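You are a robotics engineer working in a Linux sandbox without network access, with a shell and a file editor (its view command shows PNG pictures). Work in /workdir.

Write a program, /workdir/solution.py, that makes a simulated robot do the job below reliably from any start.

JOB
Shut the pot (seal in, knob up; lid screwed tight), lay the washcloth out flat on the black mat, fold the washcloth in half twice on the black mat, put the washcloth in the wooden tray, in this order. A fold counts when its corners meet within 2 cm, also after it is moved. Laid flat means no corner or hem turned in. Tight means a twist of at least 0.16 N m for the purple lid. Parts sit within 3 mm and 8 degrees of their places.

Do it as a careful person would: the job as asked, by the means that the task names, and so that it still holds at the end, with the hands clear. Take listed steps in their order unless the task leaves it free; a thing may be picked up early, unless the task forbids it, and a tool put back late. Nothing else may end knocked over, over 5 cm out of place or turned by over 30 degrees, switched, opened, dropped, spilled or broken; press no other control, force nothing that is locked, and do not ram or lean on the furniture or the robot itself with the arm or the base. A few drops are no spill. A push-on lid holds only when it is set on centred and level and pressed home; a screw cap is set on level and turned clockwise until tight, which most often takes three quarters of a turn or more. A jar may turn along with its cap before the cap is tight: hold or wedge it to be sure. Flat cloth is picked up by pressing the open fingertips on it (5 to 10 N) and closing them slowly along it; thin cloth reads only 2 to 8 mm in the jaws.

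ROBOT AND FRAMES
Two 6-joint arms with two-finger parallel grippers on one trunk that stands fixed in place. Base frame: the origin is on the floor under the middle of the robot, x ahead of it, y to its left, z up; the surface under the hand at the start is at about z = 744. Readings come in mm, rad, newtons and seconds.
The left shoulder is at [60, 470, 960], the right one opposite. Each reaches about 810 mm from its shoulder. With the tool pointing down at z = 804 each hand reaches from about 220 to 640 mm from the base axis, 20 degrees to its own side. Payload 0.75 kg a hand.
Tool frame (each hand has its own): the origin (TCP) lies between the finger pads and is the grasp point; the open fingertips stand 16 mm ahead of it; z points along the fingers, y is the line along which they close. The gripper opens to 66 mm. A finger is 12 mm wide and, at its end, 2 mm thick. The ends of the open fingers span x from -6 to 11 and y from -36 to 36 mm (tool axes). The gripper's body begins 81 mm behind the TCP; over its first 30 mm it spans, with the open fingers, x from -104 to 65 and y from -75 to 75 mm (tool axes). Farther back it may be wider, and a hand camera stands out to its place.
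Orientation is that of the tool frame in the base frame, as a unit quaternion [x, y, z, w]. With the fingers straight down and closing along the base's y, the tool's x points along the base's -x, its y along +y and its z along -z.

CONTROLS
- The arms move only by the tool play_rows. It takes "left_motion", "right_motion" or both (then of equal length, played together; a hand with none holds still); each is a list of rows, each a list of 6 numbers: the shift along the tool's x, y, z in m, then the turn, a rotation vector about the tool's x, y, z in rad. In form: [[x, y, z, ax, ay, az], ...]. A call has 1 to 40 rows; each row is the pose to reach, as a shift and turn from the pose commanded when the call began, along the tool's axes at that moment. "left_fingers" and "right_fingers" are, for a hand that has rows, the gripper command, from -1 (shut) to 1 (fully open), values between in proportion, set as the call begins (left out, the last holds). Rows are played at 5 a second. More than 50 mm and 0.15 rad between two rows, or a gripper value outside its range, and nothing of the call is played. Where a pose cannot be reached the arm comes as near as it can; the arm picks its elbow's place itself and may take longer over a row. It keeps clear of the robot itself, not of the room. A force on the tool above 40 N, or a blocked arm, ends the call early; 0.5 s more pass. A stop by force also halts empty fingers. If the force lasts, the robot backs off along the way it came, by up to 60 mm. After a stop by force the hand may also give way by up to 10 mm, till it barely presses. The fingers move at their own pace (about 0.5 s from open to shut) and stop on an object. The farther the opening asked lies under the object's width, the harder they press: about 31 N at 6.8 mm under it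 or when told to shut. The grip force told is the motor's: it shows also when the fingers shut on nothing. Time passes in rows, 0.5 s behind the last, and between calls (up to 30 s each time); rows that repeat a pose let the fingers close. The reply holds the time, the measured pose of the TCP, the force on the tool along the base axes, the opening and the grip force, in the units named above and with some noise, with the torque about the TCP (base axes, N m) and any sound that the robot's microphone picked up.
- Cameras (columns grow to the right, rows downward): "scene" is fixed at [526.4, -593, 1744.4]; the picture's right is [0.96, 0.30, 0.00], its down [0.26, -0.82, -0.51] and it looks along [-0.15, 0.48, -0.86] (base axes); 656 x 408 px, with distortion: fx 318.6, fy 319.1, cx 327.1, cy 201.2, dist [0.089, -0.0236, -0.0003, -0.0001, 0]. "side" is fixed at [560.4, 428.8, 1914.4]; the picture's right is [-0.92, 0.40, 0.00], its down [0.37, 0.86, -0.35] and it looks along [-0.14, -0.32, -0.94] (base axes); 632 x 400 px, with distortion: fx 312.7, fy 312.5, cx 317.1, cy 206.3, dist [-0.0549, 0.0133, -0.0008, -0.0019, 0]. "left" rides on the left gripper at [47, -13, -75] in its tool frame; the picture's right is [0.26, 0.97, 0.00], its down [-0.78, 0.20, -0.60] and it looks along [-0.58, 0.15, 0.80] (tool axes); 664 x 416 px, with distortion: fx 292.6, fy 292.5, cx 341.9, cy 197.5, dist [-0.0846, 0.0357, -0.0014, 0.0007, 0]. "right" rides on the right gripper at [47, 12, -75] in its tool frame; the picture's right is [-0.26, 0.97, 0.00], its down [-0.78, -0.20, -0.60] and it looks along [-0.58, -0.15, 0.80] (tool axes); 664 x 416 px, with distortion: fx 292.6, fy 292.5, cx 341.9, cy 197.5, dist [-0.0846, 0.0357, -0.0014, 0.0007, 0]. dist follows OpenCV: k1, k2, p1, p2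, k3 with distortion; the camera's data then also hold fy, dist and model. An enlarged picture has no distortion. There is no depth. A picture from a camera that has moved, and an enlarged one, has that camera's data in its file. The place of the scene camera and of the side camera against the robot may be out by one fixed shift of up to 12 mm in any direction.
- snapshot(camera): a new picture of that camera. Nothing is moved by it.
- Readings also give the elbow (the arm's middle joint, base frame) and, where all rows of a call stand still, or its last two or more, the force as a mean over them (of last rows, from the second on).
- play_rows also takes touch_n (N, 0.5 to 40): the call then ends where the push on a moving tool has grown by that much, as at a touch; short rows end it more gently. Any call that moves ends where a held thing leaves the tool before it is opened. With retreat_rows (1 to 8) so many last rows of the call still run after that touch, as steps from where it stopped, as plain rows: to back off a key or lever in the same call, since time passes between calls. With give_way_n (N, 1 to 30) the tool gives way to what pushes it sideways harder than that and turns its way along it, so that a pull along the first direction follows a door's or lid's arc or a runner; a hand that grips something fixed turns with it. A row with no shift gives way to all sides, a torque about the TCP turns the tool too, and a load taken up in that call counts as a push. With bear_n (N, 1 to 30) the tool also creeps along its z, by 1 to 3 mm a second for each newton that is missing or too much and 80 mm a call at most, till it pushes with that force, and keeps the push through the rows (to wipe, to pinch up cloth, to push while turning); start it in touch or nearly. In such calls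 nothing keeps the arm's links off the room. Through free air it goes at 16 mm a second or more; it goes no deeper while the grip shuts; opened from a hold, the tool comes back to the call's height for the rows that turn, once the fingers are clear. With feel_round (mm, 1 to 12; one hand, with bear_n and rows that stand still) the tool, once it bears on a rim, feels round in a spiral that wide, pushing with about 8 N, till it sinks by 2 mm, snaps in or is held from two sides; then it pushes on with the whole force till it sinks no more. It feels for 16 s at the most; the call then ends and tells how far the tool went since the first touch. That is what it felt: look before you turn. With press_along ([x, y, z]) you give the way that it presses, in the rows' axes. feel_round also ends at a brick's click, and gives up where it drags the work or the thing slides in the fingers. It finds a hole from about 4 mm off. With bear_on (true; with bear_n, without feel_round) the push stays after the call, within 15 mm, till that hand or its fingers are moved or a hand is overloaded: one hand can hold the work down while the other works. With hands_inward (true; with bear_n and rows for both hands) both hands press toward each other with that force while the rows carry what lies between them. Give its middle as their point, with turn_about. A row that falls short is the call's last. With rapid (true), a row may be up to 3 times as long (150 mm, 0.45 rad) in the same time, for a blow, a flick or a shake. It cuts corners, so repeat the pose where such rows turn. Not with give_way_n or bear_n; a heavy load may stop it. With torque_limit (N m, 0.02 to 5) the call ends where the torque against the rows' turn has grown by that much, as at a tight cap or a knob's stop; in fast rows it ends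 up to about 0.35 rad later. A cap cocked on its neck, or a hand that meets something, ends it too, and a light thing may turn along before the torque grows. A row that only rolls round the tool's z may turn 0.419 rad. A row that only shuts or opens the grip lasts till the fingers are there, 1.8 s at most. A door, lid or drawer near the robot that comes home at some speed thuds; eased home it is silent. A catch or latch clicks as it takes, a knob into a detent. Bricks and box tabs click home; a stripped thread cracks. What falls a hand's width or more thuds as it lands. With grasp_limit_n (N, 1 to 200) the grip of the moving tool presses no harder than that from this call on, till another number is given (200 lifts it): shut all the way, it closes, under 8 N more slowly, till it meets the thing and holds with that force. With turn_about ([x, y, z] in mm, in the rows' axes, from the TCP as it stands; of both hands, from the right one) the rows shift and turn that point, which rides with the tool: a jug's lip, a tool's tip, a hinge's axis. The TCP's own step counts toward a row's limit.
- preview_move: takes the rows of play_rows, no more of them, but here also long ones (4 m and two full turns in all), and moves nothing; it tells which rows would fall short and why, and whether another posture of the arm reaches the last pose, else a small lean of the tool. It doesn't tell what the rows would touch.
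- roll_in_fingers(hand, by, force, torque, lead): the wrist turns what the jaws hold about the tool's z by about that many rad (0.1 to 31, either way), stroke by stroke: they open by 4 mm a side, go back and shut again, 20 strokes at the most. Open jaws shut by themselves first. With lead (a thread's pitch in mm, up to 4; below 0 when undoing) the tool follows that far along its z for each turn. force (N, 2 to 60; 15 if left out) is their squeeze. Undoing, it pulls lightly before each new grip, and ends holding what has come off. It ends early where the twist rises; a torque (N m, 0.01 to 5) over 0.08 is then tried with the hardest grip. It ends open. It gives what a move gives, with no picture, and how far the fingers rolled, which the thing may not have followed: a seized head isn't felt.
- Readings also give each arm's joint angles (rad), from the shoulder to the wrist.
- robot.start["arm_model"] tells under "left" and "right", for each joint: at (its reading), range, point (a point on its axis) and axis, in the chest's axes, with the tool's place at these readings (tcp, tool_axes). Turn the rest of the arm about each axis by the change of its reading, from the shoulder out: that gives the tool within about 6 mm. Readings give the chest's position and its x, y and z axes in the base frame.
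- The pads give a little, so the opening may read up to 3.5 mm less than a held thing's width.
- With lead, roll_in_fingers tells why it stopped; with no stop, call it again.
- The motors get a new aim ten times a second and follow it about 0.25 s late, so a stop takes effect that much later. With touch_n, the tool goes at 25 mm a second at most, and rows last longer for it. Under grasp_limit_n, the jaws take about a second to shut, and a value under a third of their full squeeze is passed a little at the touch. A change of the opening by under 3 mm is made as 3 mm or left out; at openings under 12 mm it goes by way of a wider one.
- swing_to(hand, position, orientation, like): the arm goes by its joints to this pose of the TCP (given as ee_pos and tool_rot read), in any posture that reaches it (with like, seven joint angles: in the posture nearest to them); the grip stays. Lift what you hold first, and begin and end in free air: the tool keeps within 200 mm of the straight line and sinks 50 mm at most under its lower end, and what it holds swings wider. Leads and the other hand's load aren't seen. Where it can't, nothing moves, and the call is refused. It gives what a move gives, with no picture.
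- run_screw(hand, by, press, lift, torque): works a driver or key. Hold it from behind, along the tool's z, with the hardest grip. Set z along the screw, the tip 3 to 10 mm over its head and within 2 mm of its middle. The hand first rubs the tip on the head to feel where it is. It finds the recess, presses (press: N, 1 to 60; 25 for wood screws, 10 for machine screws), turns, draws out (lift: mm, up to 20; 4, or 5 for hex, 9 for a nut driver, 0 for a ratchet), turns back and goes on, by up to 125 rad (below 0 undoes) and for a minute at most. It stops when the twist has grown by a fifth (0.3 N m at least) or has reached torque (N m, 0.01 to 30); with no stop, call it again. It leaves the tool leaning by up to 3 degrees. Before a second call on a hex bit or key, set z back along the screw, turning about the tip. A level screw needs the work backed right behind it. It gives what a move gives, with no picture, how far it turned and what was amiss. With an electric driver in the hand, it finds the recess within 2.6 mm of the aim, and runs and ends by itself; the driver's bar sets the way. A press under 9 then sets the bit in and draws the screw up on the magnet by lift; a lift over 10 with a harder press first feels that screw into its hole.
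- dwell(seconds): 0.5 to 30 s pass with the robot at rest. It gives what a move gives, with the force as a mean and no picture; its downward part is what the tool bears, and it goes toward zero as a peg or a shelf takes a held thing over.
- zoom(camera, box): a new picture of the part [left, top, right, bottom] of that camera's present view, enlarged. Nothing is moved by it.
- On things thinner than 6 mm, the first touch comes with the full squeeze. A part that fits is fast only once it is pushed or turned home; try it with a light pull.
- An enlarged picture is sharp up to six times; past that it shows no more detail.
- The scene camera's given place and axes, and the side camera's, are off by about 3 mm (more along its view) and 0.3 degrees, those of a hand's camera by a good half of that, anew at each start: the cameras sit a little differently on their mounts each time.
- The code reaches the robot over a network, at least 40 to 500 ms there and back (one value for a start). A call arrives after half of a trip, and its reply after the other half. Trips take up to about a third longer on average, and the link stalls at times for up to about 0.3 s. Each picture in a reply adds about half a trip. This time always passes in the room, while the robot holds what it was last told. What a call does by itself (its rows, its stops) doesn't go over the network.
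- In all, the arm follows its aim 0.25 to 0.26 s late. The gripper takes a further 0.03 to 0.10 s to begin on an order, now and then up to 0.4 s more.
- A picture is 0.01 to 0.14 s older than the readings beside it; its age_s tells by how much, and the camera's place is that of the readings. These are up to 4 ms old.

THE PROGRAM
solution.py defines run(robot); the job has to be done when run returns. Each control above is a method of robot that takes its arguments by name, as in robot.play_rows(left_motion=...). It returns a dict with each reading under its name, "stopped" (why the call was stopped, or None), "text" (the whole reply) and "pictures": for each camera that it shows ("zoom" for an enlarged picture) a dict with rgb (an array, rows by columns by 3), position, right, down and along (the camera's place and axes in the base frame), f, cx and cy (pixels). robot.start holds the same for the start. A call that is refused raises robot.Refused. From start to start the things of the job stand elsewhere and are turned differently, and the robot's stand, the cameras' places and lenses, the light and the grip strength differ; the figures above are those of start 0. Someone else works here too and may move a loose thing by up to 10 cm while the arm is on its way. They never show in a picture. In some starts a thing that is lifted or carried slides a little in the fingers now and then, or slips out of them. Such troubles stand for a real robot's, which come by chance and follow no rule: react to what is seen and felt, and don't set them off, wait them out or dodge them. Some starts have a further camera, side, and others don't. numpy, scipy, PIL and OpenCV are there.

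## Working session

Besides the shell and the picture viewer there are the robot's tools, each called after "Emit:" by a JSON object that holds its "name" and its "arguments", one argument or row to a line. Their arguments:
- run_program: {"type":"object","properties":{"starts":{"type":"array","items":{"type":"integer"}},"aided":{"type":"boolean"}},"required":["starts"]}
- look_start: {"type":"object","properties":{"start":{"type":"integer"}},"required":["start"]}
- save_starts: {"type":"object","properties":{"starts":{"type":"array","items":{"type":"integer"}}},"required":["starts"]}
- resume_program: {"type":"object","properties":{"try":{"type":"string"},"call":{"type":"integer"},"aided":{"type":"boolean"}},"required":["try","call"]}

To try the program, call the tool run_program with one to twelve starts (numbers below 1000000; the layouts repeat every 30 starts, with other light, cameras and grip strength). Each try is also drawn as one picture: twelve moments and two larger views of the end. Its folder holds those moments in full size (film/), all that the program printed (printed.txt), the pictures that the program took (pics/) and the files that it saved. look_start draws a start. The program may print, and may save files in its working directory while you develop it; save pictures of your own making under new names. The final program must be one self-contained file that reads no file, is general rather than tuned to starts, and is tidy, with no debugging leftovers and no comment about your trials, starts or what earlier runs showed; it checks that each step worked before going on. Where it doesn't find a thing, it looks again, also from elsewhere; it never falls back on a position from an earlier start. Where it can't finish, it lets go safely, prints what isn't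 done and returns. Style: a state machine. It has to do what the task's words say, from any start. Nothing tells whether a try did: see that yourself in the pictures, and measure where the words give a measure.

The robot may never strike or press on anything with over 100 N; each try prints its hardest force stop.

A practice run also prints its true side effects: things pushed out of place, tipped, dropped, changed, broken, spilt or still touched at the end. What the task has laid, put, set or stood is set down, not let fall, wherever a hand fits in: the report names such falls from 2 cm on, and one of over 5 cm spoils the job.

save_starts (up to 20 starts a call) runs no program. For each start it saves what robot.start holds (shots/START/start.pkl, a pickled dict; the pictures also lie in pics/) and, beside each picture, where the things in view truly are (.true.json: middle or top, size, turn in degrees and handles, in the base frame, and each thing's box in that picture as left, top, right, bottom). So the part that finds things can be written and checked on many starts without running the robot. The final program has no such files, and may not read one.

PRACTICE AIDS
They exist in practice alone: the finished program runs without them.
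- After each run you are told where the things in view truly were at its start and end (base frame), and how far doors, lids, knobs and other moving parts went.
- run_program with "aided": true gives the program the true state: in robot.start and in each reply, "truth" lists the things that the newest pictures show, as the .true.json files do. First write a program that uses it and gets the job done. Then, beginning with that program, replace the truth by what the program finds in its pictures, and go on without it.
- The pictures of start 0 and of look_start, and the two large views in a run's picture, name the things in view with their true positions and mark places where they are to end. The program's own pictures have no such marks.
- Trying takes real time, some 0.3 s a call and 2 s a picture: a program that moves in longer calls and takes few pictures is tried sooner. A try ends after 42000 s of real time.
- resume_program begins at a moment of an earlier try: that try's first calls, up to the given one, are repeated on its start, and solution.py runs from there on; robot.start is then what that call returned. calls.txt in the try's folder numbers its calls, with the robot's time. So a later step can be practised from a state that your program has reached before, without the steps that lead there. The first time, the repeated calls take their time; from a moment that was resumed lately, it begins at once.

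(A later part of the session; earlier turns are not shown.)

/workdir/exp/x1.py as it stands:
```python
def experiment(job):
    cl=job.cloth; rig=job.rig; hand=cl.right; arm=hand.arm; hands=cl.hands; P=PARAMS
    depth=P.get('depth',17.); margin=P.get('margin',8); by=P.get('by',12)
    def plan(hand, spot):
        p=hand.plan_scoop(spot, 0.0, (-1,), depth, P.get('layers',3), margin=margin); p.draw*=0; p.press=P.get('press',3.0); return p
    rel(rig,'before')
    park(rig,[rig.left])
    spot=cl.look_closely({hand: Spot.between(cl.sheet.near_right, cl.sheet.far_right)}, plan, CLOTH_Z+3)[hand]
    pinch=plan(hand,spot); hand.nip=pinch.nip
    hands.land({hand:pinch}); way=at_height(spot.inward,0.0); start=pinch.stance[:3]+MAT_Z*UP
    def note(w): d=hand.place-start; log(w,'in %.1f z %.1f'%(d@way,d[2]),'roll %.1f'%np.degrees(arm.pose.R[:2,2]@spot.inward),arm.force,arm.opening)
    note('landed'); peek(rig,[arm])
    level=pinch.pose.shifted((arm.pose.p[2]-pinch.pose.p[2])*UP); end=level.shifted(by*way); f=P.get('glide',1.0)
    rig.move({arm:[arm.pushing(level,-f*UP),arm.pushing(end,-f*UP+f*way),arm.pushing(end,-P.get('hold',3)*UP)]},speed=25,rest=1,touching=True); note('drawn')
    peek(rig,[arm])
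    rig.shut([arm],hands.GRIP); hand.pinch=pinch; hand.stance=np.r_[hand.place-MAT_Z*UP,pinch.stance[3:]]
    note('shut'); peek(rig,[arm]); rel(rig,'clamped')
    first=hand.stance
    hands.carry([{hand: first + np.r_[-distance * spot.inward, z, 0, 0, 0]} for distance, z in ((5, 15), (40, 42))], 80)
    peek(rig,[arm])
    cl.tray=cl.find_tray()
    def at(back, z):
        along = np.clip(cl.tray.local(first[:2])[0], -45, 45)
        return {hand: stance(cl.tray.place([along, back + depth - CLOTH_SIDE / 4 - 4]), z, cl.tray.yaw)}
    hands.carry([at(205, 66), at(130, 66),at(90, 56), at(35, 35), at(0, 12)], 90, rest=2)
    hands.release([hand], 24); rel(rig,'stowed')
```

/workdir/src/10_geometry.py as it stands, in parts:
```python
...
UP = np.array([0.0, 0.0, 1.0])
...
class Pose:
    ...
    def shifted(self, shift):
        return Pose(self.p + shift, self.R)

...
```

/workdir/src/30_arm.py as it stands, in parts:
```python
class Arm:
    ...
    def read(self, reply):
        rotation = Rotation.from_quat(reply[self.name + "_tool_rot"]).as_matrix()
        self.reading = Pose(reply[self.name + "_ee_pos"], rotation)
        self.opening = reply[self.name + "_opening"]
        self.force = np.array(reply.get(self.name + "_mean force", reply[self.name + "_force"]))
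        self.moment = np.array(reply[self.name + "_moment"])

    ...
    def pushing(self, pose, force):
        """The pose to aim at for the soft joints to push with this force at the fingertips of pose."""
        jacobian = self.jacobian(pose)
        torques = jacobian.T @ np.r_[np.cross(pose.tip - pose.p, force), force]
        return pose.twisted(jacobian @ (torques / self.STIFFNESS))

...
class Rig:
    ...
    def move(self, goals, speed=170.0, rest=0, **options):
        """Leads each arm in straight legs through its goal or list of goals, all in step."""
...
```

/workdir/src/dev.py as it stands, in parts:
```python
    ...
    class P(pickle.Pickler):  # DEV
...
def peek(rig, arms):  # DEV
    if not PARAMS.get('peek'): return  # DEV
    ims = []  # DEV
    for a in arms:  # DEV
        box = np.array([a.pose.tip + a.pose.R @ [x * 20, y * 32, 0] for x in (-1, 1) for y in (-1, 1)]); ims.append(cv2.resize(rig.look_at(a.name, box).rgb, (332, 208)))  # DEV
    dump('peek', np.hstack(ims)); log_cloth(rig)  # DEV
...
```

```bash
cd /workdir && cat src/90_main.py && cat src/dev.py
```

```text
class Job:
    """The state machine. Each state does one step, checks it and returns the next state."""

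    STEPS = ("shut the pot", "lay the washcloth flat", "fold the washcloth twice", "put the washcloth in the tray")
    # For each state: how often it may be entered, and the state to go on with after trouble in it.
    STATES = {
        "survey": (3, "survey"),
        "look_into_pot": (14, "look_into_pot"),
        "insert_seal": (5, "look_into_pot"),
        "press_seal": (10, "look_into_pot"),
        "centre_seal": (4, "look_into_pot"),
        "set_lid_on": (5, "set_lid_on"),
        "turn_lid": (10, "turn_lid"),
        "find_cloth": (20, "find_cloth"),
        "judge_cloth": (60, "find_cloth"),
        "groom": (20, "find_cloth"),
        "trail": (16, "find_cloth"),
        "stretch": (12, "find_cloth"),
        "lay": (12, "find_cloth"),
        "fold_once": (6, "find_cloth"),
        "fold_twice": (6, "find_cloth"),
        "stow": (6, "find_cloth"),
        "look_into_tray": (24, "find_cloth"),
        "tidy": (18, "look_into_tray"),
    }

    def __init__(self, robot):
        self.rig = Rig(robot)
        self.pot = self.cloth = None
        self.entered = dict.fromkeys(self.STATES, 0)
        self.steps_done = 0
        self.seal_is_out = True
        self.lid_turned = 0.0
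        self.mends = self.grooms = self.tidies = 0

    def run(self, state="survey"):
        while state is not None and self.entered[state] < self.STATES[state][0]:
            enter_state(self, state)  # DEV
            self.entered[state] += 1
            try:
                state = getattr(self, state)()
            except Trouble as trouble:
                print(f"{state}: {trouble}")
                note_trouble(self, state, trouble)  # DEV
                self.let_go()
                state = self.STATES[state][1]
        self.let_go()
        park(self.rig)
        left = self.STEPS[self.steps_done:]
        print("Not done: " + "; ".join(left) if left else "Done.")

    def let_go(self):
        """Sets down what the hands hold."""
        try:
            if self.cloth is not None:
                self.cloth.hands.set_down(self.cloth.mat)
            elif self.pot is not None:
                self.pot.put_back()
        except Trouble as trouble:
            print(f"letting go: {trouble}")

    def survey(self):
        rig = self.rig
        mat = find_mat(rig.first["scene"])
        if mat is None:
            park(rig)
            mat = find_mat(rig.look("scene"))
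        if mat is None:
            raise Trouble("the mat was not found")
        note_mat(rig, mat)  # DEV
        if not calibrate_arms(rig, mat):
            raise Trouble("the hands' cameras do not agree on the mat")
        park(rig)
        walls = table_ends([rig.first["scene"], rig.look("scene")], mat) + [5, 22]
        log("walls", walls - mat.centre)  # DEV
        for arm in rig.arms:
            arm.walls = walls
        self.pot = PotWork(rig, mat)
        if PARAMS.get("skip_pot"): return skip_pot(self)  # DEV
        return "look_into_pot"

    def look_into_pot(self):
        return "insert_seal" if self.pot.find_open_pot() or self.seal_is_out else "press_seal"

    def insert_seal(self):
        self.seal_is_out = False
        self.pot.insert_seal()
        return "look_into_pot"

    def press_seal(self):
        """A seal that is not home is pressed again crosswise, and if that does not help it is centred anew."""
        presses = self.entered["press_seal"]
        depth = self.pot.press_seal(presses - 1)
        self.seal_is_out = depth > 7.5
        if not self.seal_is_out and depth > 2.5:
            return "set_lid_on"
        if self.seal_is_out or presses % 3:
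            raise Trouble("the seal is not home")
        return "centre_seal"

    def centre_seal(self):
        self.pot.find_open_pot()
        self.pot.centre_seal(self.entered["centre_seal"])
        return "look_into_pot"

    def set_lid_on(self):
        self.pot.find_pot(POT)
        self.pot.set_lid_on()
        return "turn_lid"

    def turn_lid(self):
        turned, resisted = self.pot.turn_lid()
        self.lid_turned += turned
        if not resisted or self.lid_turned < 1.5 * np.pi:
            return "turn_lid"
        self.steps_done = 1
        self.cloth = ClothWork(self.rig, self.pot.mat, self.pot.hover(CAPPED_POT, self.pot.pot))
        return "find_cloth"

    def find_cloth(self):
        self.steps_done = 1
        self.cloth.look()
        return "judge_cloth"

    def judge_cloth(self):
        """Picks the least that will get the cloth flat: stroking it, laying it again by a hem, or starting afresh."""
        cloth = self.cloth
        if cloth.lies_flat(groomed=self.grooms > 0):
            self.steps_done = 2
            return "fold_once"
        if cloth.lies_spread and self.grooms < 2:
            return "groom"
        self.mends += 1
        if self.mends <= 2 and cloth.sheet.share > 0.45 and cloth.take_hem(likeliest=self.mends == 1):
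            return "lay"
        return "trail"

    def groom(self):
        self.grooms += 1
        self.cloth.groom()
        return "judge_cloth"

    def trail(self):
        self.mends = 0
        self.cloth.pick_up()
        if self.cloth.trail():
            return "stretch"
        self.let_go()
        return "find_cloth"

    def stretch(self):
        self.cloth.stretch()
        self.cloth.take_neighbour()
        return "lay"

    def lay(self):
        self.grooms = 0
        self.cloth.lay()
        return "judge_cloth"

    def fold_once(self):
        """Every folding leaves creases, so a later one is judged a little less strictly."""
        self.mends = 0
        self.cloth.leeway = 1.5 * max(self.entered["fold_once"] - 2, 0)
        self.cloth.fold_once()
        return "fold_twice"

    def fold_twice(self):
        self.cloth.fold_twice()
        self.steps_done = 3
        return "stow"

    def stow(self):
        self.tidies = 0
        self.cloth.stow()
        return "look_into_tray"

    def look_into_tray(self):
        cloth = self.cloth
        cloth.look_into_tray()
        if cloth.top_has_slid and self.tidies < 3:
            return "tidy"
        if fail_once("stow"): raise Trouble("test")  # DEV
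        if not cloth.lies_quartered or length(cloth.slip) > cloth.FOLD_TOLERANCE + cloth.leeway:
            raise Trouble("the folds have come apart")
        self.steps_done = 4
        return None

    def tidy(self):
        self.tidies += 1
        self.cloth.tidy()
        return "look_into_tray"


def run(robot):
    return dev_run(robot)  # DEV
    Job(robot).run()
import pickle, time, io, traceback, gzip  # DEV
np.set_printoptions(precision=1, suppress=True, linewidth=220)  # DEV
_DEV = dict(calls=0, t=0.0, truth={}, f=None, quiet=False, t0=time.time())  # DEV
TRUTH = _DEV['truth']  # DEV
def log(*a):  # DEV
    if _DEV['quiet']: print(*a); return  # DEV
    if _DEV['f'] is None: _DEV['f'] = open('log.txt', 'w')  # DEV
    a = [round(float(x), 2) if isinstance(x, (float, np.floating)) else x for x in a]  # DEV
    print('[%d %.0fs]' % (_DEV['calls'], _DEV['t']), *a, file=_DEV['f'], flush=True)  # DEV
def note_reply(control, args, r):  # DEV
    _DEV['reply'] = r; _DEV['calls'] += 1; _DEV['t'] = r.get('time', _DEV['t'])  # DEV
    for t in r.get('truth') or []: TRUTH[t['name']] = t  # DEV
    if r.get('stopped'): log('   stopped:', r['stopped'])  # DEV
    extra = {k: v for k, v in r.items() if not (k in ('stopped', 'text', 'time', 'truth', 'pictures', 'taken', 'arm_model', 'stops so far') or k.startswith(('left_', 'right_', 'chest')) or 'joints allow' in k or 'of its own' in k)}  # DEV
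    if extra: log('   told:', extra)  # DEV
def note_picture(camera, p):  # DEV
    d = {k: v for k, v in vars(p).items() if k not in ('rgb', 'colour', 'hidden')}  # DEV
    d = {k: (v.p, v.R) if isinstance(v, Pose) else v for k, v in d.items()}  # DEV
    p.number = _DEV['calls']  # DEV
    _DEV.setdefault('pics', {})[_DEV['calls']] = dict(d, camera=camera, truth=dict(TRUTH), rgb=cv2.imencode('.jpg', p.rgb, [cv2.IMWRITE_JPEG_QUALITY, 93])[1] if _DEV.get('keep') else None, hidden=cv2.imencode('.png', (p.hidden > .5).astype(np.uint8))[1] if _DEV.get('keep') else None)  # DEV
def keep(name, value):  # DEV
    pickle.dump(value, open(name + '.pkl', 'wb'))  # DEV
def dump(name, rgb):  # DEV
    if not _DEV['quiet']: cv2.imwrite('d%03d_%s.jpg' % (_DEV['calls'], name), np.nan_to_num(rgb).astype(np.uint8)[..., ::-1])  # DEV
def finish_dev():  # DEV
    keep('pics', _DEV.get('pics', {})); keep('lags', _DEV.get('lags', [])); log('real seconds', time.time() - _DEV['t0'])  # DEV
def checkpoint(name, thing):  # DEV
    import copyreg  # DEV
    class P(pickle.Pickler):  # DEV
        def persistent_id(self, o):  # DEV
            if o is _DEV.get('robot'): return 'robot'  # DEV
            if isinstance(o, type) and globals().get(o.__name__) is o and o.__module__ == Pose.__module__: return o.__name__  # DEV
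    f = gzip.open('ck_%s.pkl' % name, 'wb', 1); P(f).dump((thing, _DEV['calls'], dict(TRUTH))); f.close(); log('checkpoint', name)  # DEV
def restore(path):  # DEV
    class U(pickle.Unpickler):  # DEV
        def persistent_load(self, i): return _DEV.get('robot') if i == 'robot' else globals()[i]  # DEV
    thing, _DEV['calls'], t = U(gzip.open(path, 'rb')).load(); TRUTH.update(t)  # DEV
    return thing  # DEV
def dump_view(v, pictures, seen, z):  # DEV
    plan = v.plan; ims = [np.nan_to_num(plan.draw(p, z, p.rgb.astype(np.float32))) * (0.4 + 0.6 * s[..., None]) for p, s in zip(pictures, seen)]  # DEV
    ims = [np.ascontiguousarray(i.astype(np.uint8)) for i in ims]  # DEV
    if v.found:  # DEV
        for im in ims:  # DEV
            cv2.polylines(im, [plan.cell(v.outline).round().astype(np.int32)], True, (255, 0, 0), 1)  # DEV
            for c in v.corners + v.true_corners:  # DEV
                q = plan.cell(c.place).astype(int).tolist(); cv2.circle(im, q, 4, (0, 255, 0) if c.score > .45 else (255, 0, 255), 1)  # DEV
                cv2.putText(im, '%.1f' % c.score, (q[0] + 5, q[1]), 0, .35, (255, 255, 255))  # DEV
        x = plan.cell(v.outline); a = np.maximum(x.min(0).astype(int) - 30, 0); b = x.max(0).astype(int) + 30  # DEV
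        ims = [i[a[1]:b[1], a[0]:b[0]] for i in ims]  # DEV
        log('view area %.2f' % (v.area / 90000), [(c.place.round().astype(int).tolist(), int(np.degrees(c.angle)), round(float(c.score), 1), c.hems) for c in v.true_corners])  # DEV
    v.image = np.hstack(ims); dump('view', v.image)  # DEV
def dump_round(part, picture, foot):  # DEV
    im = picture.rgb.copy()  # DEV
    for r, h in part.circles:  # DEV
        for q in picture.project(foot + r * part.RING + h * UP)[::2]: cv2.circle(im, tuple(q.round().astype(int).tolist()), 1, (0, 255, 0), -1)  # DEV
    _DEV['round'] = im; dump(part.name.replace(' ', '_'), im)  # DEV
def note_lag(arm, lag, end, path, bad):  # DEV
    e = np.linalg.lstsq(arm.jacobian(arm.reading), arm.reading.twist_to(end), rcond=None)[0]  # DEV
    _DEV.setdefault('lags', []).append(dict(n=_DEV['calls'], arm=arm.name, old=arm.lag, new=lag, e=e, rows=len(path), rest=sum(p is path[-1] for p in path) - 1, bad=bool(bad) or bool(arm.strain.any()), p=arm.reading.p, q=_DEV['reply'].get(arm.name + '_joint angles')))  # DEV
PARAMS = {}; F = dict()  # DEV
def fail_once(what):  # DEV
    if what in PARAMS.get('fail_once', ()) and what not in _DEV: _DEV[what] = True; return True  # DEV
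class Halt(Exception): pass  # DEV
def true_corners(rig): return np.array(TRUTH['washcloth']['own_corners']) + rig.off  # DEV
def note_mat(rig, mat): rig.off = np.r_[mat.centre - TRUTH['black mat']['top'][:2], 0] if 'black mat' in TRUTH else np.zeros(3); log('mat', mat.centre, np.degrees(mat.yaw), 'off', rig.off)  # DEV
def corner_error(rig, p):  # DEV
    if 'washcloth' not in TRUTH: return None  # DEV
    d = p - true_corners(rig)[:, :2]; return d[np.argmin(np.linalg.norm(d, axis=1))]  # DEV
def hang_truth(rig, tip):  # DEV
    if 'washcloth' in TRUTH: c = true_corners(rig); return 'true', round(tip[2] - c[:, 2].min()), 'held at', np.sort(np.linalg.norm(c - tip, axis=1)).round()  # DEV
def log_cloth(rig, look=False):  # DEV
    if 'washcloth' not in TRUTH: return  # DEV
    if look: show_hands(rig, 'end', 90)  # DEV
    c = true_corners(rig); t = TRUTH['washcloth']; d = np.linalg.norm(c[:, None] - c, axis=2)  # DEV
    line = ('cloth', (c - [0, 0, MAT_Z]).round(0).astype(int).tolist(), 'open', t['lies_open'], 'top', t['top_z'] - MAT_Z, 'pairs %.0f all %.0f' % (min(max(d[0, 1], d[2, 3]), max(d[0, 3], d[1, 2])), d.max()))  # DEV
    if line != _DEV.get('line'): log(*line)  # DEV
    _DEV['line'] = line  # DEV
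def show_hands(rig, name, half):  # DEV
    if not PARAMS.get('peek'): return  # DEV
    box = np.array([a.pose.tip + [x * half, y * half * .5, z] for a in rig.arms for x in (-1, 1) for y in (-1, 1) for z in (MAT_Z - a.pose.tip[2], 0)])  # DEV
    dump(name, rig.look_at('scene', box).rgb)  # DEV
def peek(rig, arms):  # DEV
    if not PARAMS.get('peek'): return  # DEV
    ims = []  # DEV
    for a in arms:  # DEV
        box = np.array([a.pose.tip + a.pose.R @ [x * 20, y * 32, 0] for x in (-1, 1) for y in (-1, 1)]); ims.append(cv2.resize(rig.look_at(a.name, box).rgb, (332, 208)))  # DEV
    dump('peek', np.hstack(ims)); log_cloth(rig)  # DEV
def rel(rig, what):  # DEV
    if 'washcloth' not in TRUTH or not PARAMS.get('peek'): return  # DEV
    rig.look('scene', [300, 180, 360, 220]); c = true_corners(rig) - [0, 0, MAT_Z]  # DEV
    if not hasattr(rig, 'order') or what == 'flat':  # DEV
        if what != 'flat': return  # DEV
        m = c.mean(0); rig.order = [int(np.argmax((c - m)[:, :2] @ d)) for d in ([1, -1], [-1, -1], [-1, 1], [1, 1])]  # DEV
    c = c[rig.order]; r = lambda v: str(v.round().astype(int).tolist()).replace(' ', ''); d = np.linalg.norm(c[:, None] - c, axis=2)  # DEV
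    if what == 'flat' or d[0, 1] < 80: log('REL', what, *(rig.order if what == 'flat' else ()), 'BR', r(c[0]), 'TR-BR', r(c[1] - c[0]), 'BL', r(c[3]), 'TL-BL', r(c[2] - c[3]), *(('BL-BR', r(c[3] - c[0]), 'ALL %.1f' % d.max(), 'xy %.1f' % np.linalg.norm(c[:, None, :2] - c[:, :2], axis=2).max()) if d.max() < 100 else ()))  # DEV
def shots(rig, name, places, half=45):  # DEV
    if not PARAMS.get('peek'): return  # DEV
    boxes = [np.array([[p[0] + a * half, p[1] + b * half, z] for a in (-1, 1) for b in (-1, 1) for z in (744, 770)]) for p in places]  # DEV
    dump(name, np.hstack([cv2.resize(rig.look_at('scene', box).rgb[:, 120:540], (250, 247)) for box in boxes]))  # DEV
def corner_shots(cloth, cameras, z):  # DEV
    rig = cloth.rig; c = cloth.sheet.far_left; box = at_height(Plan(c.place + 45 * c.inward, 70, 10).xy.reshape(-1, 2), z)  # DEV
    ps = [rig.look_at(camera, box) for camera in cameras]; log('CORNER', [p.number for p in ps], c.place, z)  # DEV
def enter_state(job, state):  # DEV
    log('STATE', state, job.entered[state] + 1)  # DEV
    if state in ('look_into_pot', 'press_seal', 'centre_seal', 'set_lid_on', 'turn_lid') or (state == 'find_cloth' and not job.entered[state]):  # DEV
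        for n in ('body butter pot', 'white seal', 'purple lid'):  # DEV
            if n in TRUTH: t = TRUTH[n]; log('  T', n[-4:], t.get('centre'), 'yaw', t.get('yaw'), 'tilt', t.get('tilt'), t.get('foot_top_z'))  # DEV
    if state in PARAMS.get('halt_at', ()) and _DEV.get('begun') or _DEV['t'] - _DEV['t_first'] > PARAMS.get('halt_time', 1e9): raise Halt(state)  # DEV
    _DEV['begun'] = True  # DEV
    if PARAMS.get('checkpoints') and state not in ('survey', 'look_into_pot', 'press_seal', 'judge_cloth', 'look_into_tray', 'turn_lid'): ck(job, state)  # DEV
def ck(job, state):  # DEV
    r = job.rig.call('dwell', seconds=0.5); name = '%03d_%s' % (_DEV['calls'], state); checkpoint(name, (job, state))  # DEV
    open('ck.idx', 'a').write(repr((name, r['time'], list(r['left_ee_pos']) + list(r['right_ee_pos']))) + '\n')  # DEV
def note_trouble(job, state, trouble):  # DEV
    log('TROUBLE', state, trouble)  # DEV
    if PARAMS.get('peek'): dump('trouble', job.rig.look('scene').rgb); log_cloth(job.rig)  # DEV
    if state in PARAMS.get('halt_trouble', ()): raise Halt(state)  # DEV
def skip_pot(job):  # DEV
    job.cloth = ClothWork(job.rig, job.pot.mat, np.array(TRUTH['body butter pot']['centre']) + job.rig.off); return 'find_cloth'  # DEV
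def variant():  # DEV
    import glob, os  # DEV
    Q = eval(open('/workdir/queue.txt').read())  # DEV
    n = len(set(os.path.basename(d)[:3] for d in glob.glob('/workdir/runs/*') if os.path.basename(d)[:3] >= Q[0] and os.path.exists(d + '/log.txt') and os.path.realpath(d) != os.path.realpath('.')))  # DEV
    log('VAR', n, Q[1 + n]); return Q[1 + n]  # DEV
def dev_run(robot):  # DEV
    import glob, os  # DEV
    _DEV['robot'] = robot; _DEV['keep'] = PARAMS.get('keep', True); s = robot.start; _DEV['t_first'] = s.get('time', 0)  # DEV
    try:  # DEV
        if s.get('time', 0) < 1:  # DEV
            note_reply('start', {}, s); _DEV['calls'] = 0; job, state = Job(robot), 'survey'  # DEV
        else:  # DEV
            here = np.r_[s['left_ee_pos'], s['right_ee_pos']]  # DEV
            found = [(abs(t - s['time']) + np.abs(here - p).max(), os.path.dirname(f) + '/ck_%s.pkl' % n) for f in glob.glob('/workdir/runs/*/ck.idx') for n, t, p in map(eval, open(f))]  # DEV
            job, state = restore(PARAMS.get('ck') or min(found)[1]); _DEV['t'] = s['time']; log('resumed', min(found))  # DEV
            if PARAMS.get('ck'):  # DEV
                for a in job.rig.arms: a.read(s); a.strain = np.zeros(6)  # DEV
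        if job.cloth is not None: job.cloth.leeway = getattr(job.cloth, 'leeway', 0)  # DEV
        if PARAMS.get('queue'): PARAMS.update(variant())  # DEV
        for k, v in PARAMS.items():  # DEV
            if k in F: F[k] = v  # DEV
            if '.' in k: setattr(globals()[k.split('.')[0]], k.split('.')[1], v)  # DEV
        if 'experiment' in globals(): return experiment(job)  # DEV
        job.run(PARAMS.get('state', state)); log('END steps', job.steps_done)  # DEV
    except Halt as h: log('HALT', h)  # DEV
    except Exception: log(traceback.format_exc()); print('EXC')  # DEV
    finally: finish_dev()  # DEV
```

```bash
cd /workdir && cat src/30_arm.py
```

```text
class Arm:
    """One arm: its geometry, its calibration and the play that friction gives its joints."""

    PLAY = np.array([1.2, 10.5, 6.5, 0.8, 3.2, 2.4]) / 1000
    STIFFNESS = np.array([72, 265, 227, 47, 78, 12]) * 1000.0
    # Joint offsets, sag, shoulder shift, link lengths, and the camera mount's turn and shift.
    SPREAD = np.r_[0.02, 0.015, 0.015, 0.06, 0.06, 0.08, [0.008] * 3, 10, 10, 5, 2.5, 2.5, [0.005] * 3, [1.5] * 3]
    # How far the wrist may be from the shoulder, and the elbow behind it.
    STRETCH, ELBOW_ROOM = 575.0, 100.0
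    BODY = np.array([[x, y, z] for x, y in ((-104, -35), (-104, 35), (65, -40), (65, 40), (0, -75), (0, 75))
                     for z in (-81, -140)], float)

    def __init__(self, name, start):
        model = start["arm_model"][name]
        points = np.array(model["point"], float)
        self.name = name
        self.side = 1.0 if name == LEFT else -1.0
        self.shoulder = np.array(start["chest position"]) + points[1]
        self.upper, self.fore = length(points[3] - points[1]), length(points[5] - points[3])
        self.hand = length(model["tcp"] - points[5])
        self.calibration = np.zeros(len(self.SPREAD))
        self.lag = np.zeros(6)
        self.strain = np.zeros(6)
        self.fingers = None
        self.walls = np.full(2, np.inf)
        self.read(start)
        self.mount = self.reading.inverse() @ Picture(start["pictures"][name]).pose

    def read(self, reply):
        rotation = Rotation.from_quat(reply[self.name + "_tool_rot"]).as_matrix()
        self.reading = Pose(reply[self.name + "_ee_pos"], rotation)
        self.opening = reply[self.name + "_opening"]
        self.force = np.array(reply.get(self.name + "_mean force", reply[self.name + "_force"]))
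        self.moment = np.array(reply[self.name + "_moment"])

    @property
    def pose(self):
        return self.true_pose(self.reading)

    def wrist(self, pose):
        return pose.p - self.hand * pose.R[:, 2]

    def joints(self, pose):
        """The six joint axes, and a point on each, with the tool at this pose."""
        wrist = self.wrist(pose)
        span = wrist - self.shoulder
        pitch = unit([-span[1], span[0], 0.0])
        distance = min(length(span), self.upper + self.fore - 1)
        bend = np.arccos((self.upper ** 2 + distance ** 2 - self.fore ** 2) / (2 * self.upper * distance))
        elbow = self.shoulder + self.upper * turn(-bend * pitch) @ unit(span)
        forearm = unit(wrist - elbow)
        axes = np.array([UP, pitch, pitch, forearm, unit(np.cross(forearm, pose.R[:, 2])), pose.R[:, 2]])
        return axes, np.array([self.shoulder, self.shoulder, elbow, wrist, wrist, wrist])

    def jacobian(self, pose):
        axes, points = self.joints(pose)
        return np.hstack([axes, np.cross(axes, pose.p - points)]).T

    def true_pose(self, reading, calibration=None, joints=None):
        x = self.calibration if calibration is None else calibration
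        axes, points = joints or self.joints(reading)
        load = (points[3] + reading.p) / 2
        levers = (np.cross(load - points, -UP) * axes).sum(axis=1) / 400
        angles = x[:6] + np.array([0, x[6], x[7], x[8], x[8], 0]) * levers
        p, R = reading.p, reading.R
        for axis, point, angle in zip(axes[::-1], points[::-1], angles[::-1]):
            joint = turn(axis * angle)
            p, R = point + joint @ (p - point), joint @ R
        return Pose(p + x[9:12] + x[12] * unit(points[2] - points[1]) + x[13] * axes[3], R)

    def reading_for(self, pose, rounds=3):
        reading = pose
        for _ in range(rounds):
            reading = reading @ self.true_pose(reading).inverse() @ pose
        return reading

    def true_mount(self, calibration=None):
        x = self.calibration if calibration is None else calibration
        return self.mount.twisted(x[14:20])

    def place_picture(self, picture):
        """Gives a picture from this hand its calibrated pose."""
        if not hasattr(picture, "reading"):
            picture.reading = picture.pose @ self.mount.inverse()
        picture.tool = self.true_pose(picture.reading)
        picture.pose = picture.tool @ self.true_mount()

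    def calibrate(self, pictures, mat, reaches):
        """Fits the calibration to the mat's edges; returns how many edge points agree."""
        joints = [self.joints(picture.reading) for picture in pictures]
        for reach in reaches:
            matches = [mat.match_edge(picture, reach) for picture in pictures]

            def misses(x):
                mount = self.true_mount(x)
                return np.concatenate([match.misses(self.true_pose(match.picture.reading, x, j) @ mount)
                                       for match, j in zip(matches, joints)])

            self.calibration = robust_fit(misses, self.SPREAD, self.calibration, max(1.5, reach / 8), rounds=3)
            for picture in pictures:
                self.place_picture(picture)
        errors = np.abs(misses(self.calibration))
        log("calibrate", self.name, len(errors), (errors < 1.5).sum(), np.median(errors).round(2), np.degrees(self.calibration[:9]), self.calibration[9:14], np.degrees(self.calibration[14:17]), self.calibration[17:])  # DEV
        return int((errors < 1.5).sum())

    def reaches(self, pose, stretch=STRETCH):
        body = pose.p + self.BODY @ pose.R.T
        if (length(self.wrist(pose) - self.shoulder) > stretch + 40
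                or (body[:, :2] > self.walls - 8).any() or body[:, 2].min() < MAT_Z + 15):
            return False
        reading = self.reading_for(pose, 1)
        axes, points = self.joints(reading)
        elbow, span = points[2:4] - self.shoulder
        roll = np.arccos(np.clip(axes[4] @ reading.R[:, 1], -1, 1))
        bend, in_plane = np.arccos(axes[3] @ axes[5]), axes[4] @ axes[1]
        return (length(span) < stretch and length(span[:2]) > 120
                and elbow[2] > 0.185 * self.upper and elbow[:2] @ unit(span[:2]) > -self.ELBOW_ROOM
                and (0.17 if in_plane > 0.85 else 0.3) < bend < 2.05 and roll < 2.8 and in_plane > 0.3)

    def balls(self):
        """Centres and radii of balls that fill the arm as it stands."""
        pose = self.pose
        points = self.joints(pose)[1]
        chain = [(points[1], 70), (points[2], 65), (points[3], 60), (pose.p - 120 * pose.R[:, 2], 105),
                 (pose.p - 45 * pose.R[:, 2], 55), (pose.tip, 8 + self.opening / 2)]
        return [(a + (b - a) * t, r + (s - r) * t)
                for (a, r), (b, s) in zip(chain, chain[1:]) for t in np.linspace(0, 1, 8)]

    def azimuth(self, point):
        return bearing(np.asarray(point)[:2] - self.shoulder[:2])

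    def roll(self, pose):
        """The hand's yaw, were it not leaning, from the arm's own heading."""
        upright = turn(tilt_of(pose.R) * unit(np.cross(pose.R[:, 2], -UP))) @ pose.R
        return wrap(bearing(-upright[:, 0]) - self.azimuth(pose.p))

    def pushing(self, pose, force):
        """The pose to aim at for the soft joints to push with this force at the fingertips of pose."""
        jacobian = self.jacobian(pose)
        torques = jacobian.T @ np.r_[np.cross(pose.tip - pose.p, force), force]
        return pose.twisted(jacobian @ (torques / self.STIFFNESS))

    @property
    def aim(self):
        """Where the hand would be if it touched nothing."""
        return self.true_pose(self.reading.twisted(self.strain))

    @property
    def command(self):
        """What the motors were last told, as a reading."""
        free = self.reading.twisted(self.strain)
        return free.twisted(self.jacobian(free) @ self.lag)

    def rows(self, poses):
        """Rows that lead through these poses, with each joint's play taken up, and the play that is left."""
        previous, command = self.reading.twisted(self.strain), self.command
        lag, rows = self.lag, [np.zeros(6)]
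        for pose in poses:
            reading = self.reading_for(pose)
            jacobian = self.jacobian(reading)
            change = np.linalg.lstsq(jacobian, previous.twist_to(reading), rcond=None)[0]
            lag = np.clip(lag + change * self.PLAY / 0.0006, -self.PLAY, self.PLAY)
            row = command.inverse() @ reading.twisted(jacobian @ lag)
            spin = rotation_vector(row.R)
            spin += 2 * np.pi * unit(spin) * np.round((rows[-1][3:] - spin) @ unit(spin) / (2 * np.pi))
            step = np.r_[row.p / 1000, spin] - rows[-1]
            rows.append(rows[-1] + step / max(1, length(step[:3]) / 0.049, length(step[3:]) / 0.147))
            previous = reading
        return np.round(rows[1:], 5).tolist(), lag


class Rig:
    """The robot: calibrated moves and pictures."""

    def __init__(self, robot):
        self.robot = robot
        self.left, self.right = Arm(LEFT, robot.start), Arm(RIGHT, robot.start)
        self.arms = (self.left, self.right)
        self.first = {name: Picture(data) for name, data in robot.start["pictures"].items()}
        self.fixed = {name: picture.pose for name, picture in self.first.items() if name not in (LEFT, RIGHT)}
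        self.reply = robot.start

    def other(self, arm):
        return self.right if arm is self.left else self.left

    def call(self, control, **arguments):
        try:
            self.reply = getattr(self.robot, control)(**arguments)
        except self.robot.Refused as refusal:
            raise Trouble(f"{control} was refused: {refusal}") from refusal
        note_reply(control, arguments, self.reply)  # DEV
        if LEFT + "_ee_pos" in self.reply:
            for arm in self.arms:
                arm.read(self.reply)
        return self.reply

    def play(self, paths, openings=None, touching=False, **options):
        """Plays a pose a row for each arm in paths; returns why it stopped early, if it did."""
        count = max(len(path) for path in paths.values())
        for first in range(0, count, 40):
            arguments, lags, ends = dict(options), {}, {}
            for arm, path in paths.items():
                poses = (path + path[-1:] * (count - len(path)))[first:first + 40]
                arguments[arm.name + "_motion"], lags[arm] = arm.rows(poses)
                ends[arm] = arm.reading_for(poses[-1])
                if openings and arm in openings:
                    arguments[arm.name + "_fingers"] = float(np.clip(2 * openings[arm] / FULL_OPENING - 1, -1, 1))
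            reply = self.call("play_rows", **arguments)
            stopped = reply["stopped"] or next((key for key in reply if "out of reach" in key), None)
            for arm in paths:
                note_lag(arm, lags[arm], ends[arm], paths[arm], touching or stopped)  # DEV
                if not stopped:
                    arm.lag, arm.strain = lags[arm], touching * arm.reading.twist_to(ends[arm])
                elif "row's line" in stopped:
                    arm.lag = lags[arm]
                else:
                    arm.lag, arm.strain = np.zeros(6), np.zeros(6)
            if stopped:
                return stopped
        return None

    def move(self, goals, speed=170.0, rest=0, **options):
        """Leads each arm in straight legs through its goal or list of goals, all in step."""
        legs = {arm: [arm.aim] + (goal if isinstance(goal, list) else [goal]) for arm, goal in goals.items()}
        count = max(len(stops) for stops in legs.values())
        paths = {arm: [] for arm in goals}
        for k in range(1, count):
            starts = {arm: stops[min(k - 1, len(stops) - 1)] for arm, stops in legs.items()}
            twists = {arm: starts[arm].twist_to(stops[min(k, len(stops) - 1)]) for arm, stops in legs.items()}
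            rows = max(max(length(t[3:]) / (speed / 5), length(t[:3]) / 0.12) for t in twists.values())
            rows = max(1, int(np.ceil(rows)))
            for arm in goals:
                paths[arm] += [starts[arm].twisted(twists[arm] * i / rows) for i in range(1, rows + 1)]
        return self.play({arm: path + path[-1:] * rest for arm, path in paths.items()}, **options)

    def settle(self, arm, pose, tolerance=1.2, **options):
        """Moves the hand to pose and corrects what it falls short by."""
        for _ in range(3):
            stopped = self.move({arm: pose}, rest=2, **options)
            log("   settle", arm.pose.twist_to(pose)[3:], np.degrees(arm.pose.twist_to(pose)[:3]))  # DEV
            if stopped or length(arm.pose.p - pose.p) < tolerance:
                break
        return stopped

    def press(self, arm, pose, force):
        """Touches what the hand meets at about pose and presses straight down on it, till about that force is read."""
        stopped = self.move({arm: arm.pushing(pose, -2 * UP)}, speed=25, rest=2, touching=True)
        log("   press touch", arm.force, pose.twist_to(arm.pose)[3:])  # DEV
        pose, asked = pose.shifted((arm.pose.p[2] - pose.p[2]) * UP), 0.4 * force
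        for _ in range(6):
            if stopped or force - arm.force[2] < 2.0:
                break
            stopped = self.move({arm: arm.pushing(pose, -asked * UP)}, speed=40, rest=2, touching=True)
            log("   press", asked, arm.force, pose.twist_to(arm.pose)[3:])  # DEV
            asked += 0.55 * (force - arm.force[2])
        return stopped

    def ease(self, arms):
        """Takes the push off without moving the hands."""
        motions = {}
        for arm in arms:
            row = arm.command.inverse() @ arm.reading
            whole = np.r_[row.p / 1000, rotation_vector(row.R)]
            motions[arm.name + "_motion"] = [(whole * share).tolist() for share in (0.25, 0.5, 0.75, 1.0)]
            arm.lag, arm.strain = np.zeros(6), np.zeros(6)
        self.call("play_rows", **motions)

    def shut(self, arms, force=200, rows=3):
        """Shuts the fingers where they stand."""
        aims = {arm: arm.reading.twisted(arm.strain) for arm in arms}
        self.still(arms, rows, {arm: 0 for arm in arms}, grasp_limit_n=force)
        for arm in arms:
            arm.strain = arm.reading.twist_to(aims[arm])

    def still(self, arms, rows=1, openings=None, **options):
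        """Rows that stand still, to work the fingers or to bear on something."""
        for arm in arms:
            options[arm.name + "_motion"] = [[0.0] * 6] * rows
            if openings and arm in openings:
                options[arm.name + "_fingers"] = float(np.clip(2 * openings[arm] / FULL_OPENING - 1, -1, 1))
        return self.call("play_rows", **options)["stopped"]

    def look(self, camera, box=None):
        """A picture, enlarged if a box is given, with its calibrated pose."""
        if box is None:
            data = self.call("snapshot", camera=camera)["pictures"][camera]
        else:
            data = self.call("zoom", camera=camera, box=[int(round(v)) for v in box])["pictures"]["zoom"]
        picture = Picture(data, self.first[camera].table_colour)
        if camera in self.fixed:
            picture.pose = self.fixed[camera]
        else:
            getattr(self, camera).place_picture(picture)
        self.mark_hidden(camera, picture)
        note_picture(camera, picture)  # DEV
        return picture

    def mark_hidden(self, camera, picture):
        """Marks the pixels in which the robot itself shows."""
        picture.hidden = np.zeros(picture.rgb.shape[:2], np.float32)
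        for arm in self.arms:
            if arm.name != camera:
                for centre, radius in arm.balls():
                    depth = (centre - picture.pose.p) @ picture.pose.R[:, 2]
                    if depth > radius:
                        pixel = picture.project(centre).astype(int).tolist()
                        cv2.circle(picture.hidden, pixel, int(picture.focal[0] * radius / depth), 1.0, -1)
            elif arm.fingers is not None and arm.opening > FULL_OPENING / 2:
                pixels = np.indices(picture.size).T
                whole = self.first[camera].project(picture.pose.p + picture.rays(pixels), picture.pose)
                picture.hidden = np.fmax(picture.hidden, picture.sample(whole, arm.fingers))

    def look_at(self, camera, points):
        """The part of a camera's view that holds these points, enlarged."""
        first = self.first[camera]
        if camera in self.fixed:
            pose = self.fixed[camera]
        else:
            pose = getattr(self, camera).pose @ getattr(self, camera).true_mount()
        pixels = np.clip(first.project(points, pose), 0, first.size)
        low, high = pixels.min(axis=0), pixels.max(axis=0)
        if (high - low).min() < 12:
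            return self.look(camera)
        return self.look(camera, np.r_[low, high])
```

```bash
cd /workdir && cat queue.txt; cat tools/x.sh; sh tools/x.sh 193 194 195 196 197 198 2>&1 | cut -c1-190 | tail -70
```

```text
['194', dict(by=10), dict(by=14), dict(by=7), dict(by=10,layers=2), dict(by=10,layers=4.5)]
for r in "$@"; do grep -v "cloth \[\[\|view area\|checkpoint\|resumed\|close look\|tray \[\|real sec" runs/$r*/log.txt | sed 's/^\[[^]]*\] *//; s/BR \[[^]]*\] TR/TR/; s/ BL \[[^]]*\]//; s/\(carried right [0-9.]*\).*/\1/; s/xy.*//' | cut -c1-120; done
VAR 0 {'by': 12, 'relax': 4}
REL before TR-BR [0,5,2] TL-BL [-3,8,-8] BL-BR [9,-5,11] ALL 16.2 
landed in -0.5 z 1.8 roll 10.5 [-2.2 -2.7  5.5] 25.4
drawn in 4.3 z 1.3 roll 9.7 [-11.5 -12.8  10.3] 26.3
drawn in 16.7 z 1.3 roll 9.8 [-5.1 -6.3  5.9] 24.7
REL drawn TR-BR [1,5,2] TL-BL [-3,9,-8] BL-BR [9,-6,11] ALL 16.3 
relaxed in 17.1 z 1.3 roll 9.9 [ -7.2 -11.7   7. ] 25.4
shut in 20.8 z 1.1 roll 10.0 [ -6.9 -10.1   5.9] 9.4
REL clamped TR-BR [1,5,2] TL-BL [-3,11,-9] BL-BR [9,-8,12] ALL 18.2 
carried right 8.8
REL lifted TR-BR [0,6,2] TL-BL [-2,15,-9] BL-BR [8,-11,12] ALL 21.3 
carried right 8.8
REL stowed TR-BR [2,4,2] TL-BL [-2,17,-10] BL-BR [8,-14,13] ALL 21.9 
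VAR 0 {'by': 10}
REL before TR-BR [0,5,2] TL-BL [-3,8,-8] BL-BR [9,-5,11] ALL 16.2 
landed in -0.5 z 1.7 roll 10.4 [5.1 3.9 6.5] 25.5
drawn in 12.2 z 1.5 roll 10.2 [-8.5 -7.1  5.4] 24.4
shut in 13.7 z 1.6 roll 10.2 [-3.9 -2.4  6.4] 3.0
REL clamped TR-BR [1,6,2] TL-BL [-3,16,-8] BL-BR [10,-12,11] ALL 22.0 
carried right 3.0
carried right 3.0
REL stowed TR-BR [1,4,2] TL-BL [0,17,-9] BL-BR [5,-15,12] ALL 21.8 
VAR 1 {'by': 14}
REL before TR-BR [0,5,2] TL-BL [-3,8,-8] BL-BR [9,-5,11] ALL 16.2 
landed in -0.2 z 1.7 roll 10.4 [4.8 3.6 8.6] 25.6
drawn in 15.2 z 1.4 roll 10.3 [-2.5 -1.6  6.5] 24.4
shut in 11.5 z 2.8 roll 10.1 [-4.7 -5.2  8.7] 8.1
REL clamped TR-BR [0,5,2] TL-BL [-2,14,-6] BL-BR [8,-13,11] ALL 21.7 
carried right 2.9
carried right 2.9
REL stowed TR-BR [2,3,2] TL-BL [-4,19,-8] BL-BR [8,-19,11] ALL 24.5 
VAR 2 {'by': 7}
REL before TR-BR [0,5,2] TL-BL [-3,8,-8] BL-BR [9,-5,11] ALL 16.2 
landed in 0.5 z 1.8 roll 10.4 [4.2 3.3 7.9] 25.5
drawn in 6.7 z 1.3 roll 10.1 [ 2.4  2.3 11.5] 25.0
shut in 4.9 z 3.3 roll 10.3 [-1.2 -1.7  9.2] 7.0
REL clamped TR-BR [0,6,2] TL-BL [-6,20,-7] BL-BR [12,-16,10] ALL 26.3 
carried right 2.6
carried right 2.5
REL stowed TR-BR [2,2,2] TL-BL [-7,25,-8] BL-BR [11,-24,11] ALL 28.9 
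VAR 3 {'by': 10, 'layers': 2}
REL before TR-BR [0,5,2] TL-BL [-3,8,-8] BL-BR [9,-5,11] ALL 16.2 
landed in -1.5 z 2.4 roll 6.8 [1.5 0.8 6.7] 25.7
drawn in 11.1 z 1.7 roll 6.6 [-8.1 -7.2  5.8] 24.8
shut in 6.9 z 3.8 roll 6.5 [-5.6 -6.2  7.5] 7.7
REL clamped TR-BR [0,5,2] TL-BL [-7,19,-7] BL-BR [13,-16,10] ALL 26.0 
carried right 2.7
carried right 2.6
REL stowed TR-BR [2,2,2] TL-BL [-8,26,-6] BL-BR [13,-25,9] ALL 30.0 
VAR 4 {'by': 10, 'layers': 4.5}
REL before TR-BR [0,5,2] TL-BL [-3,8,-8] BL-BR [9,-5,11] ALL 16.2 
landed in -0.1 z 1.7 roll 15.8 [3.8 2.4 6.3] 25.2
drawn in 6.9 z 1.4 roll 15.2 [-9.1 -8.2  8.3] 24.7
shut in 5.5 z 2.0 roll 15.5 [ 0.  -1.3  9. ] 7.2
REL clamped TR-BR [0,6,2] TL-BL [-5,19,-7] BL-BR [11,-15,10] ALL 25.0 
carried right 2.6
carried right 2.6
REL stowed TR-BR [2,2,2] TL-BL [-7,25,-8] BL-BR [11,-24,11] ALL 28.9 
```

```bash
cd /workdir && sed -i "s/arm.pushing(end,-P.get('hold',3)\*UP)\]/arm.pushing(end,-P.get('hold',3)*UP+P.get('push',0)*way)]/" exp/x1.py && grep -n "push'" exp/x1.py | cut -c1-80 && echo "['199', dict(by=10,push=5,hold=2), dict(by=12,push=2,hold=0), dict(depth=13,by=14,push=3,hold=1), dict(by=7,push=4,hold=1)]" > queue.txt && cat mk && head -c 600 solution.py | head -5; tail -3 solution.py | cut -c1-200; ./mk 'skip_pot=1,peek=1,keep=0,queue=1' exp/x1.py
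```

```text
14:    rig.move({arm:[arm.pushing(level,-f*UP),arm.pushing(end,-f*UP+f*way),arm.
#!/bin/bash
# dev build: mk 'key=value, ...' [extra files]
cd /workdir; P="$1"; shift
(cat src/10_geometry.py src/dev.py src/[2-9]*.py "$@"; echo "PARAMS.update(dict($P))  # DEV") > solution.py; python3 -m py_compile solution.py
"""Shut the pot, spread the washcloth on the mat, fold it twice and lay it in the tray.

Lengths are in mm and angles in rad. Places are in the base frame as the scene camera
shows it; each arm is calibrated into that frame by looking at the mat.
"""
    hands.carry([at(205, 66), at(130, 66),at(90, 56), at(35, 35), at(0, 12)], 90, rest=2)
    hands.release([hand], 24); rel(rig,'stowed')
PARAMS.update(dict(peek=1,queue=1))  # DEV
```

Emit:
{"name": "resume_program", "arguments": {
  "try": "192_start93",
  "call": 249,
  "aided": true
}}

```text
start 93: the program ran to its end; ended at 440 s after 20 calls; force stops 0; side effects: none; picture: runs/199_start93/film.png
truly, at the start (base frame, mm): body butter pot middle [446.0, 355.0, 766.0], turned 69.0 degrees; white seal middle [415.0, 537.0, 746.0], turned -52.0 degrees; purple lid middle [506.0, 480.0, 751.0], turned 1.0 degrees; washcloth middle [615.0, 383.0, 757.0], its own corners [[627.0, 353.0, 745.0], [673.0, 286.0, 741.0], [544.0, 415.0, 745.0], [616.0, 527.0, 743.0]], 33% lying open; black mat top [590.0, 0.0, 744.0], turned -90.0 degrees; cloth tray top [541.0, -382.0, 746.0], turned -90.0 degrees
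truly, at the end (base frame, mm): body butter pot middle [446.0, 355.0, 766.0], turned 69.0 degrees; white seal middle [415.0, 537.0, 746.0], turned -52.0 degrees; purple lid middle [500.0, 468.0, 750.0], turned -23.0 degrees; washcloth middle [499.0, -399.0, 752.0], its own corners [[555.0, -312.0, 750.0], [570.0, -341.0, 760.0], [568.0, -333.0, 751.0], [564.0, -330.0, 749.0]], 26% lying open; black mat top [590.0, 0.0, 744.0], turned -90.0 degrees; cloth tray top [541.0, -382.0, 746.0], turned -90.0 degrees; wooden tray middle [541.0, -382.0, 754.0], turned -90.0 degrees
```

Emit:
{"name": "resume_program", "arguments": {
  "try": "192_start93",
  "call": 249,
  "aided": true
}}

```text
start 93: the program ran to its end; ended at 441 s after 20 calls; force stops 0; side effects: none; picture: runs/200_start93/film.png
truly, at the start (base frame, mm): body butter pot middle [446.0, 355.0, 766.0], turned 69.0 degrees; white seal middle [415.0, 537.0, 746.0], turned -52.0 degrees; purple lid middle [506.0, 480.0, 751.0], turned 1.0 degrees; washcloth middle [615.0, 383.0, 757.0], its own corners [[627.0, 353.0, 745.0], [673.0, 286.0, 741.0], [544.0, 415.0, 745.0], [616.0, 527.0, 743.0]], 33% lying open; black mat top [590.0, 0.0, 744.0], turned -90.0 degrees; cloth tray top [541.0, -382.0, 746.0], turned -90.0 degrees
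truly, at the end (base frame, mm): body butter pot middle [446.0, 355.0, 766.0], turned 69.0 degrees; white seal middle [415.0, 537.0, 746.0], turned -52.0 degrees; purple lid middle [500.0, 468.0, 750.0], turned -23.0 degrees; washcloth middle [492.0, -397.0, 751.0], its own corners [[559.0, -322.0, 750.0], [565.0, -340.0, 759.0], [563.0, -334.0, 754.0], [560.0, -319.0, 752.0]], 27% lying open; black mat top [590.0, 0.0, 744.0], turned -90.0 degrees; cloth tray top [541.0, -382.0, 746.0], turned -90.0 degrees; wooden tray middle [541.0, -382.0, 754.0], turned -90.0 degrees
```

Emit:
{"name": "resume_program", "arguments": {
  "try": "192_start93",
  "call": 249,
  "aided": true
}}

```text
start 93: the program ran to its end; ended at 440 s after 20 calls; force stops 0; side effects: none; picture: runs/201_start93/film.png
truly, at the start (base frame, mm): body butter pot middle [446.0, 355.0, 766.0], turned 69.0 degrees; white seal middle [415.0, 537.0, 746.0], turned -52.0 degrees; purple lid middle [506.0, 480.0, 751.0], turned 1.0 degrees; washcloth middle [615.0, 383.0, 757.0], its own corners [[627.0, 353.0, 745.0], [673.0, 286.0, 741.0], [544.0, 415.0, 745.0], [616.0, 527.0, 743.0]], 33% lying open; black mat top [590.0, 0.0, 744.0], turned -90.0 degrees; cloth tray top [541.0, -382.0, 746.0], turned -90.0 degrees
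truly, at the end (base frame, mm): body butter pot middle [446.0, 355.0, 766.0], turned 69.0 degrees; white seal middle [415.0, 537.0, 746.0], turned -52.0 degrees; purple lid middle [500.0, 468.0, 750.0], turned -23.0 degrees; washcloth middle [494.0, -391.0, 750.0], its own corners [[560.0, -314.0, 750.0], [559.0, -330.0, 759.0], [560.0, -323.0, 754.0], [561.0, -311.0, 752.0]], 26% lying open; black mat top [590.0, 0.0, 744.0], turned -90.0 degrees; cloth tray top [541.0, -382.0, 746.0], turned -90.0 degrees; wooden tray middle [541.0, -382.0, 754.0], turned -90.0 degrees
```

```bash
cd /workdir && sh tools/x.sh 199 200 201
```

```text
VAR 0 {'by': 10, 'push': 5, 'hold': 2}
REL before TR-BR [0,5,2] TL-BL [-3,8,-8] BL-BR [9,-5,11] ALL 16.2 
landed in 0.5 z 1.8 roll 10.4 [0.8 0.3 5.7] 25.5
drawn in 33.6 z 5.9 roll 11.7 [-8.7 -8.7  0.9] 24.7
shut in 33.9 z 5.9 roll 11.6 [-3.  -3.6  3.6] 3.6
REL clamped TR-BR [1,2,2] TL-BL [-3,10,-7] BL-BR [9,-10,11] ALL 17.4 
carried right 3.6
carried right 3.6
REL stowed TR-BR [9,-18,-1] TL-BL [-2,8,-9] BL-BR [15,-29,10] ALL 34.1 
VAR 1 {'by': 12, 'push': 2, 'hold': 0}
REL before TR-BR [0,5,2] TL-BL [-3,8,-8] BL-BR [9,-5,11] ALL 16.2 
landed in 0.4 z 1.8 roll 10.6 [-1.1 -1.5  5.4] 25.4
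drawn in 21.8 z 8.3 roll 11.3 [-4.7 -4.3 -0.2] 24.7
shut in 25.6 z 14.5 roll 11.6 [-1.6 -1.9  1.9] 3.4
REL clamped TR-BR [1,5,2] TL-BL [-4,8,-4] BL-BR [9,-13,9] ALL 20.9 
carried right 3.4
carried right 3.4
REL stowed TR-BR [1,3,2] TL-BL [-2,6,-5] BL-BR [6,-18,9] ALL 22.7 
VAR 2 {'depth': 13, 'by': 14, 'push': 3, 'hold': 1}
REL before TR-BR [0,5,2] TL-BL [-3,8,-8] BL-BR [9,-5,11] ALL 16.2 
landed in -0.5 z 1.5 roll 12.5 [9.8 8.1 6.1] 20.8
drawn in 27.4 z 5.7 roll 12.9 [-7.1 -6.9  1.2] 21.1
shut in 27.7 z 5.5 roll 13.0 [-3.5 -4.1  3.8] 4.8
REL clamped TR-BR [1,6,2] TL-BL [-2,11,-7] BL-BR [7,-9,11] ALL 18.5 
carried right 3.2
carried right 3.8
REL stowed TR-BR [1,3,2] TL-BL [1,7,-5] BL-BR [-1,-16,9] ALL 20.3 
```

```bash
cd /workdir && python3 - <<'E'
s=open('exp/x1.py').read()
a=s.index("    rig.move({arm:[arm.pushing(level"); b=s.index("hand.pinch=pinch; hand.stance")
s=s[:a]+'''    rig.move({arm:[arm.pushing(level,-f*UP),arm.pushing(end,-f*UP+f*way)]},speed=25,rest=0,touching=True); note('drawn')
    rig.move({arm:arm.pushing(end.shifted(P.get('more',12)*way),-f*UP+f*way)},speed=P.get('speed',30),rest=3,touching=True,openings={arm:0},grasp_limit_n=P.get('grip',30))
    '''+s[b:]
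s=s.replace("note('landed'); peek(rig,[arm])","note('landed')")
open('exp/x2.py','w').write(s)
E
echo "['202', dict(depth=13,margin=10,by=5,more=12,glide=1.5), dict(depth=13,margin=10,by=5,more=12,glide=1.5,grip=6,speed=15), dict(depth=16,margin=9,by=3,more=12,glide=2.5)]" > queue.txt; ./mk 'peek=1,keep=0,queue=1' exp/x2.py
```

```text
(no output)
```

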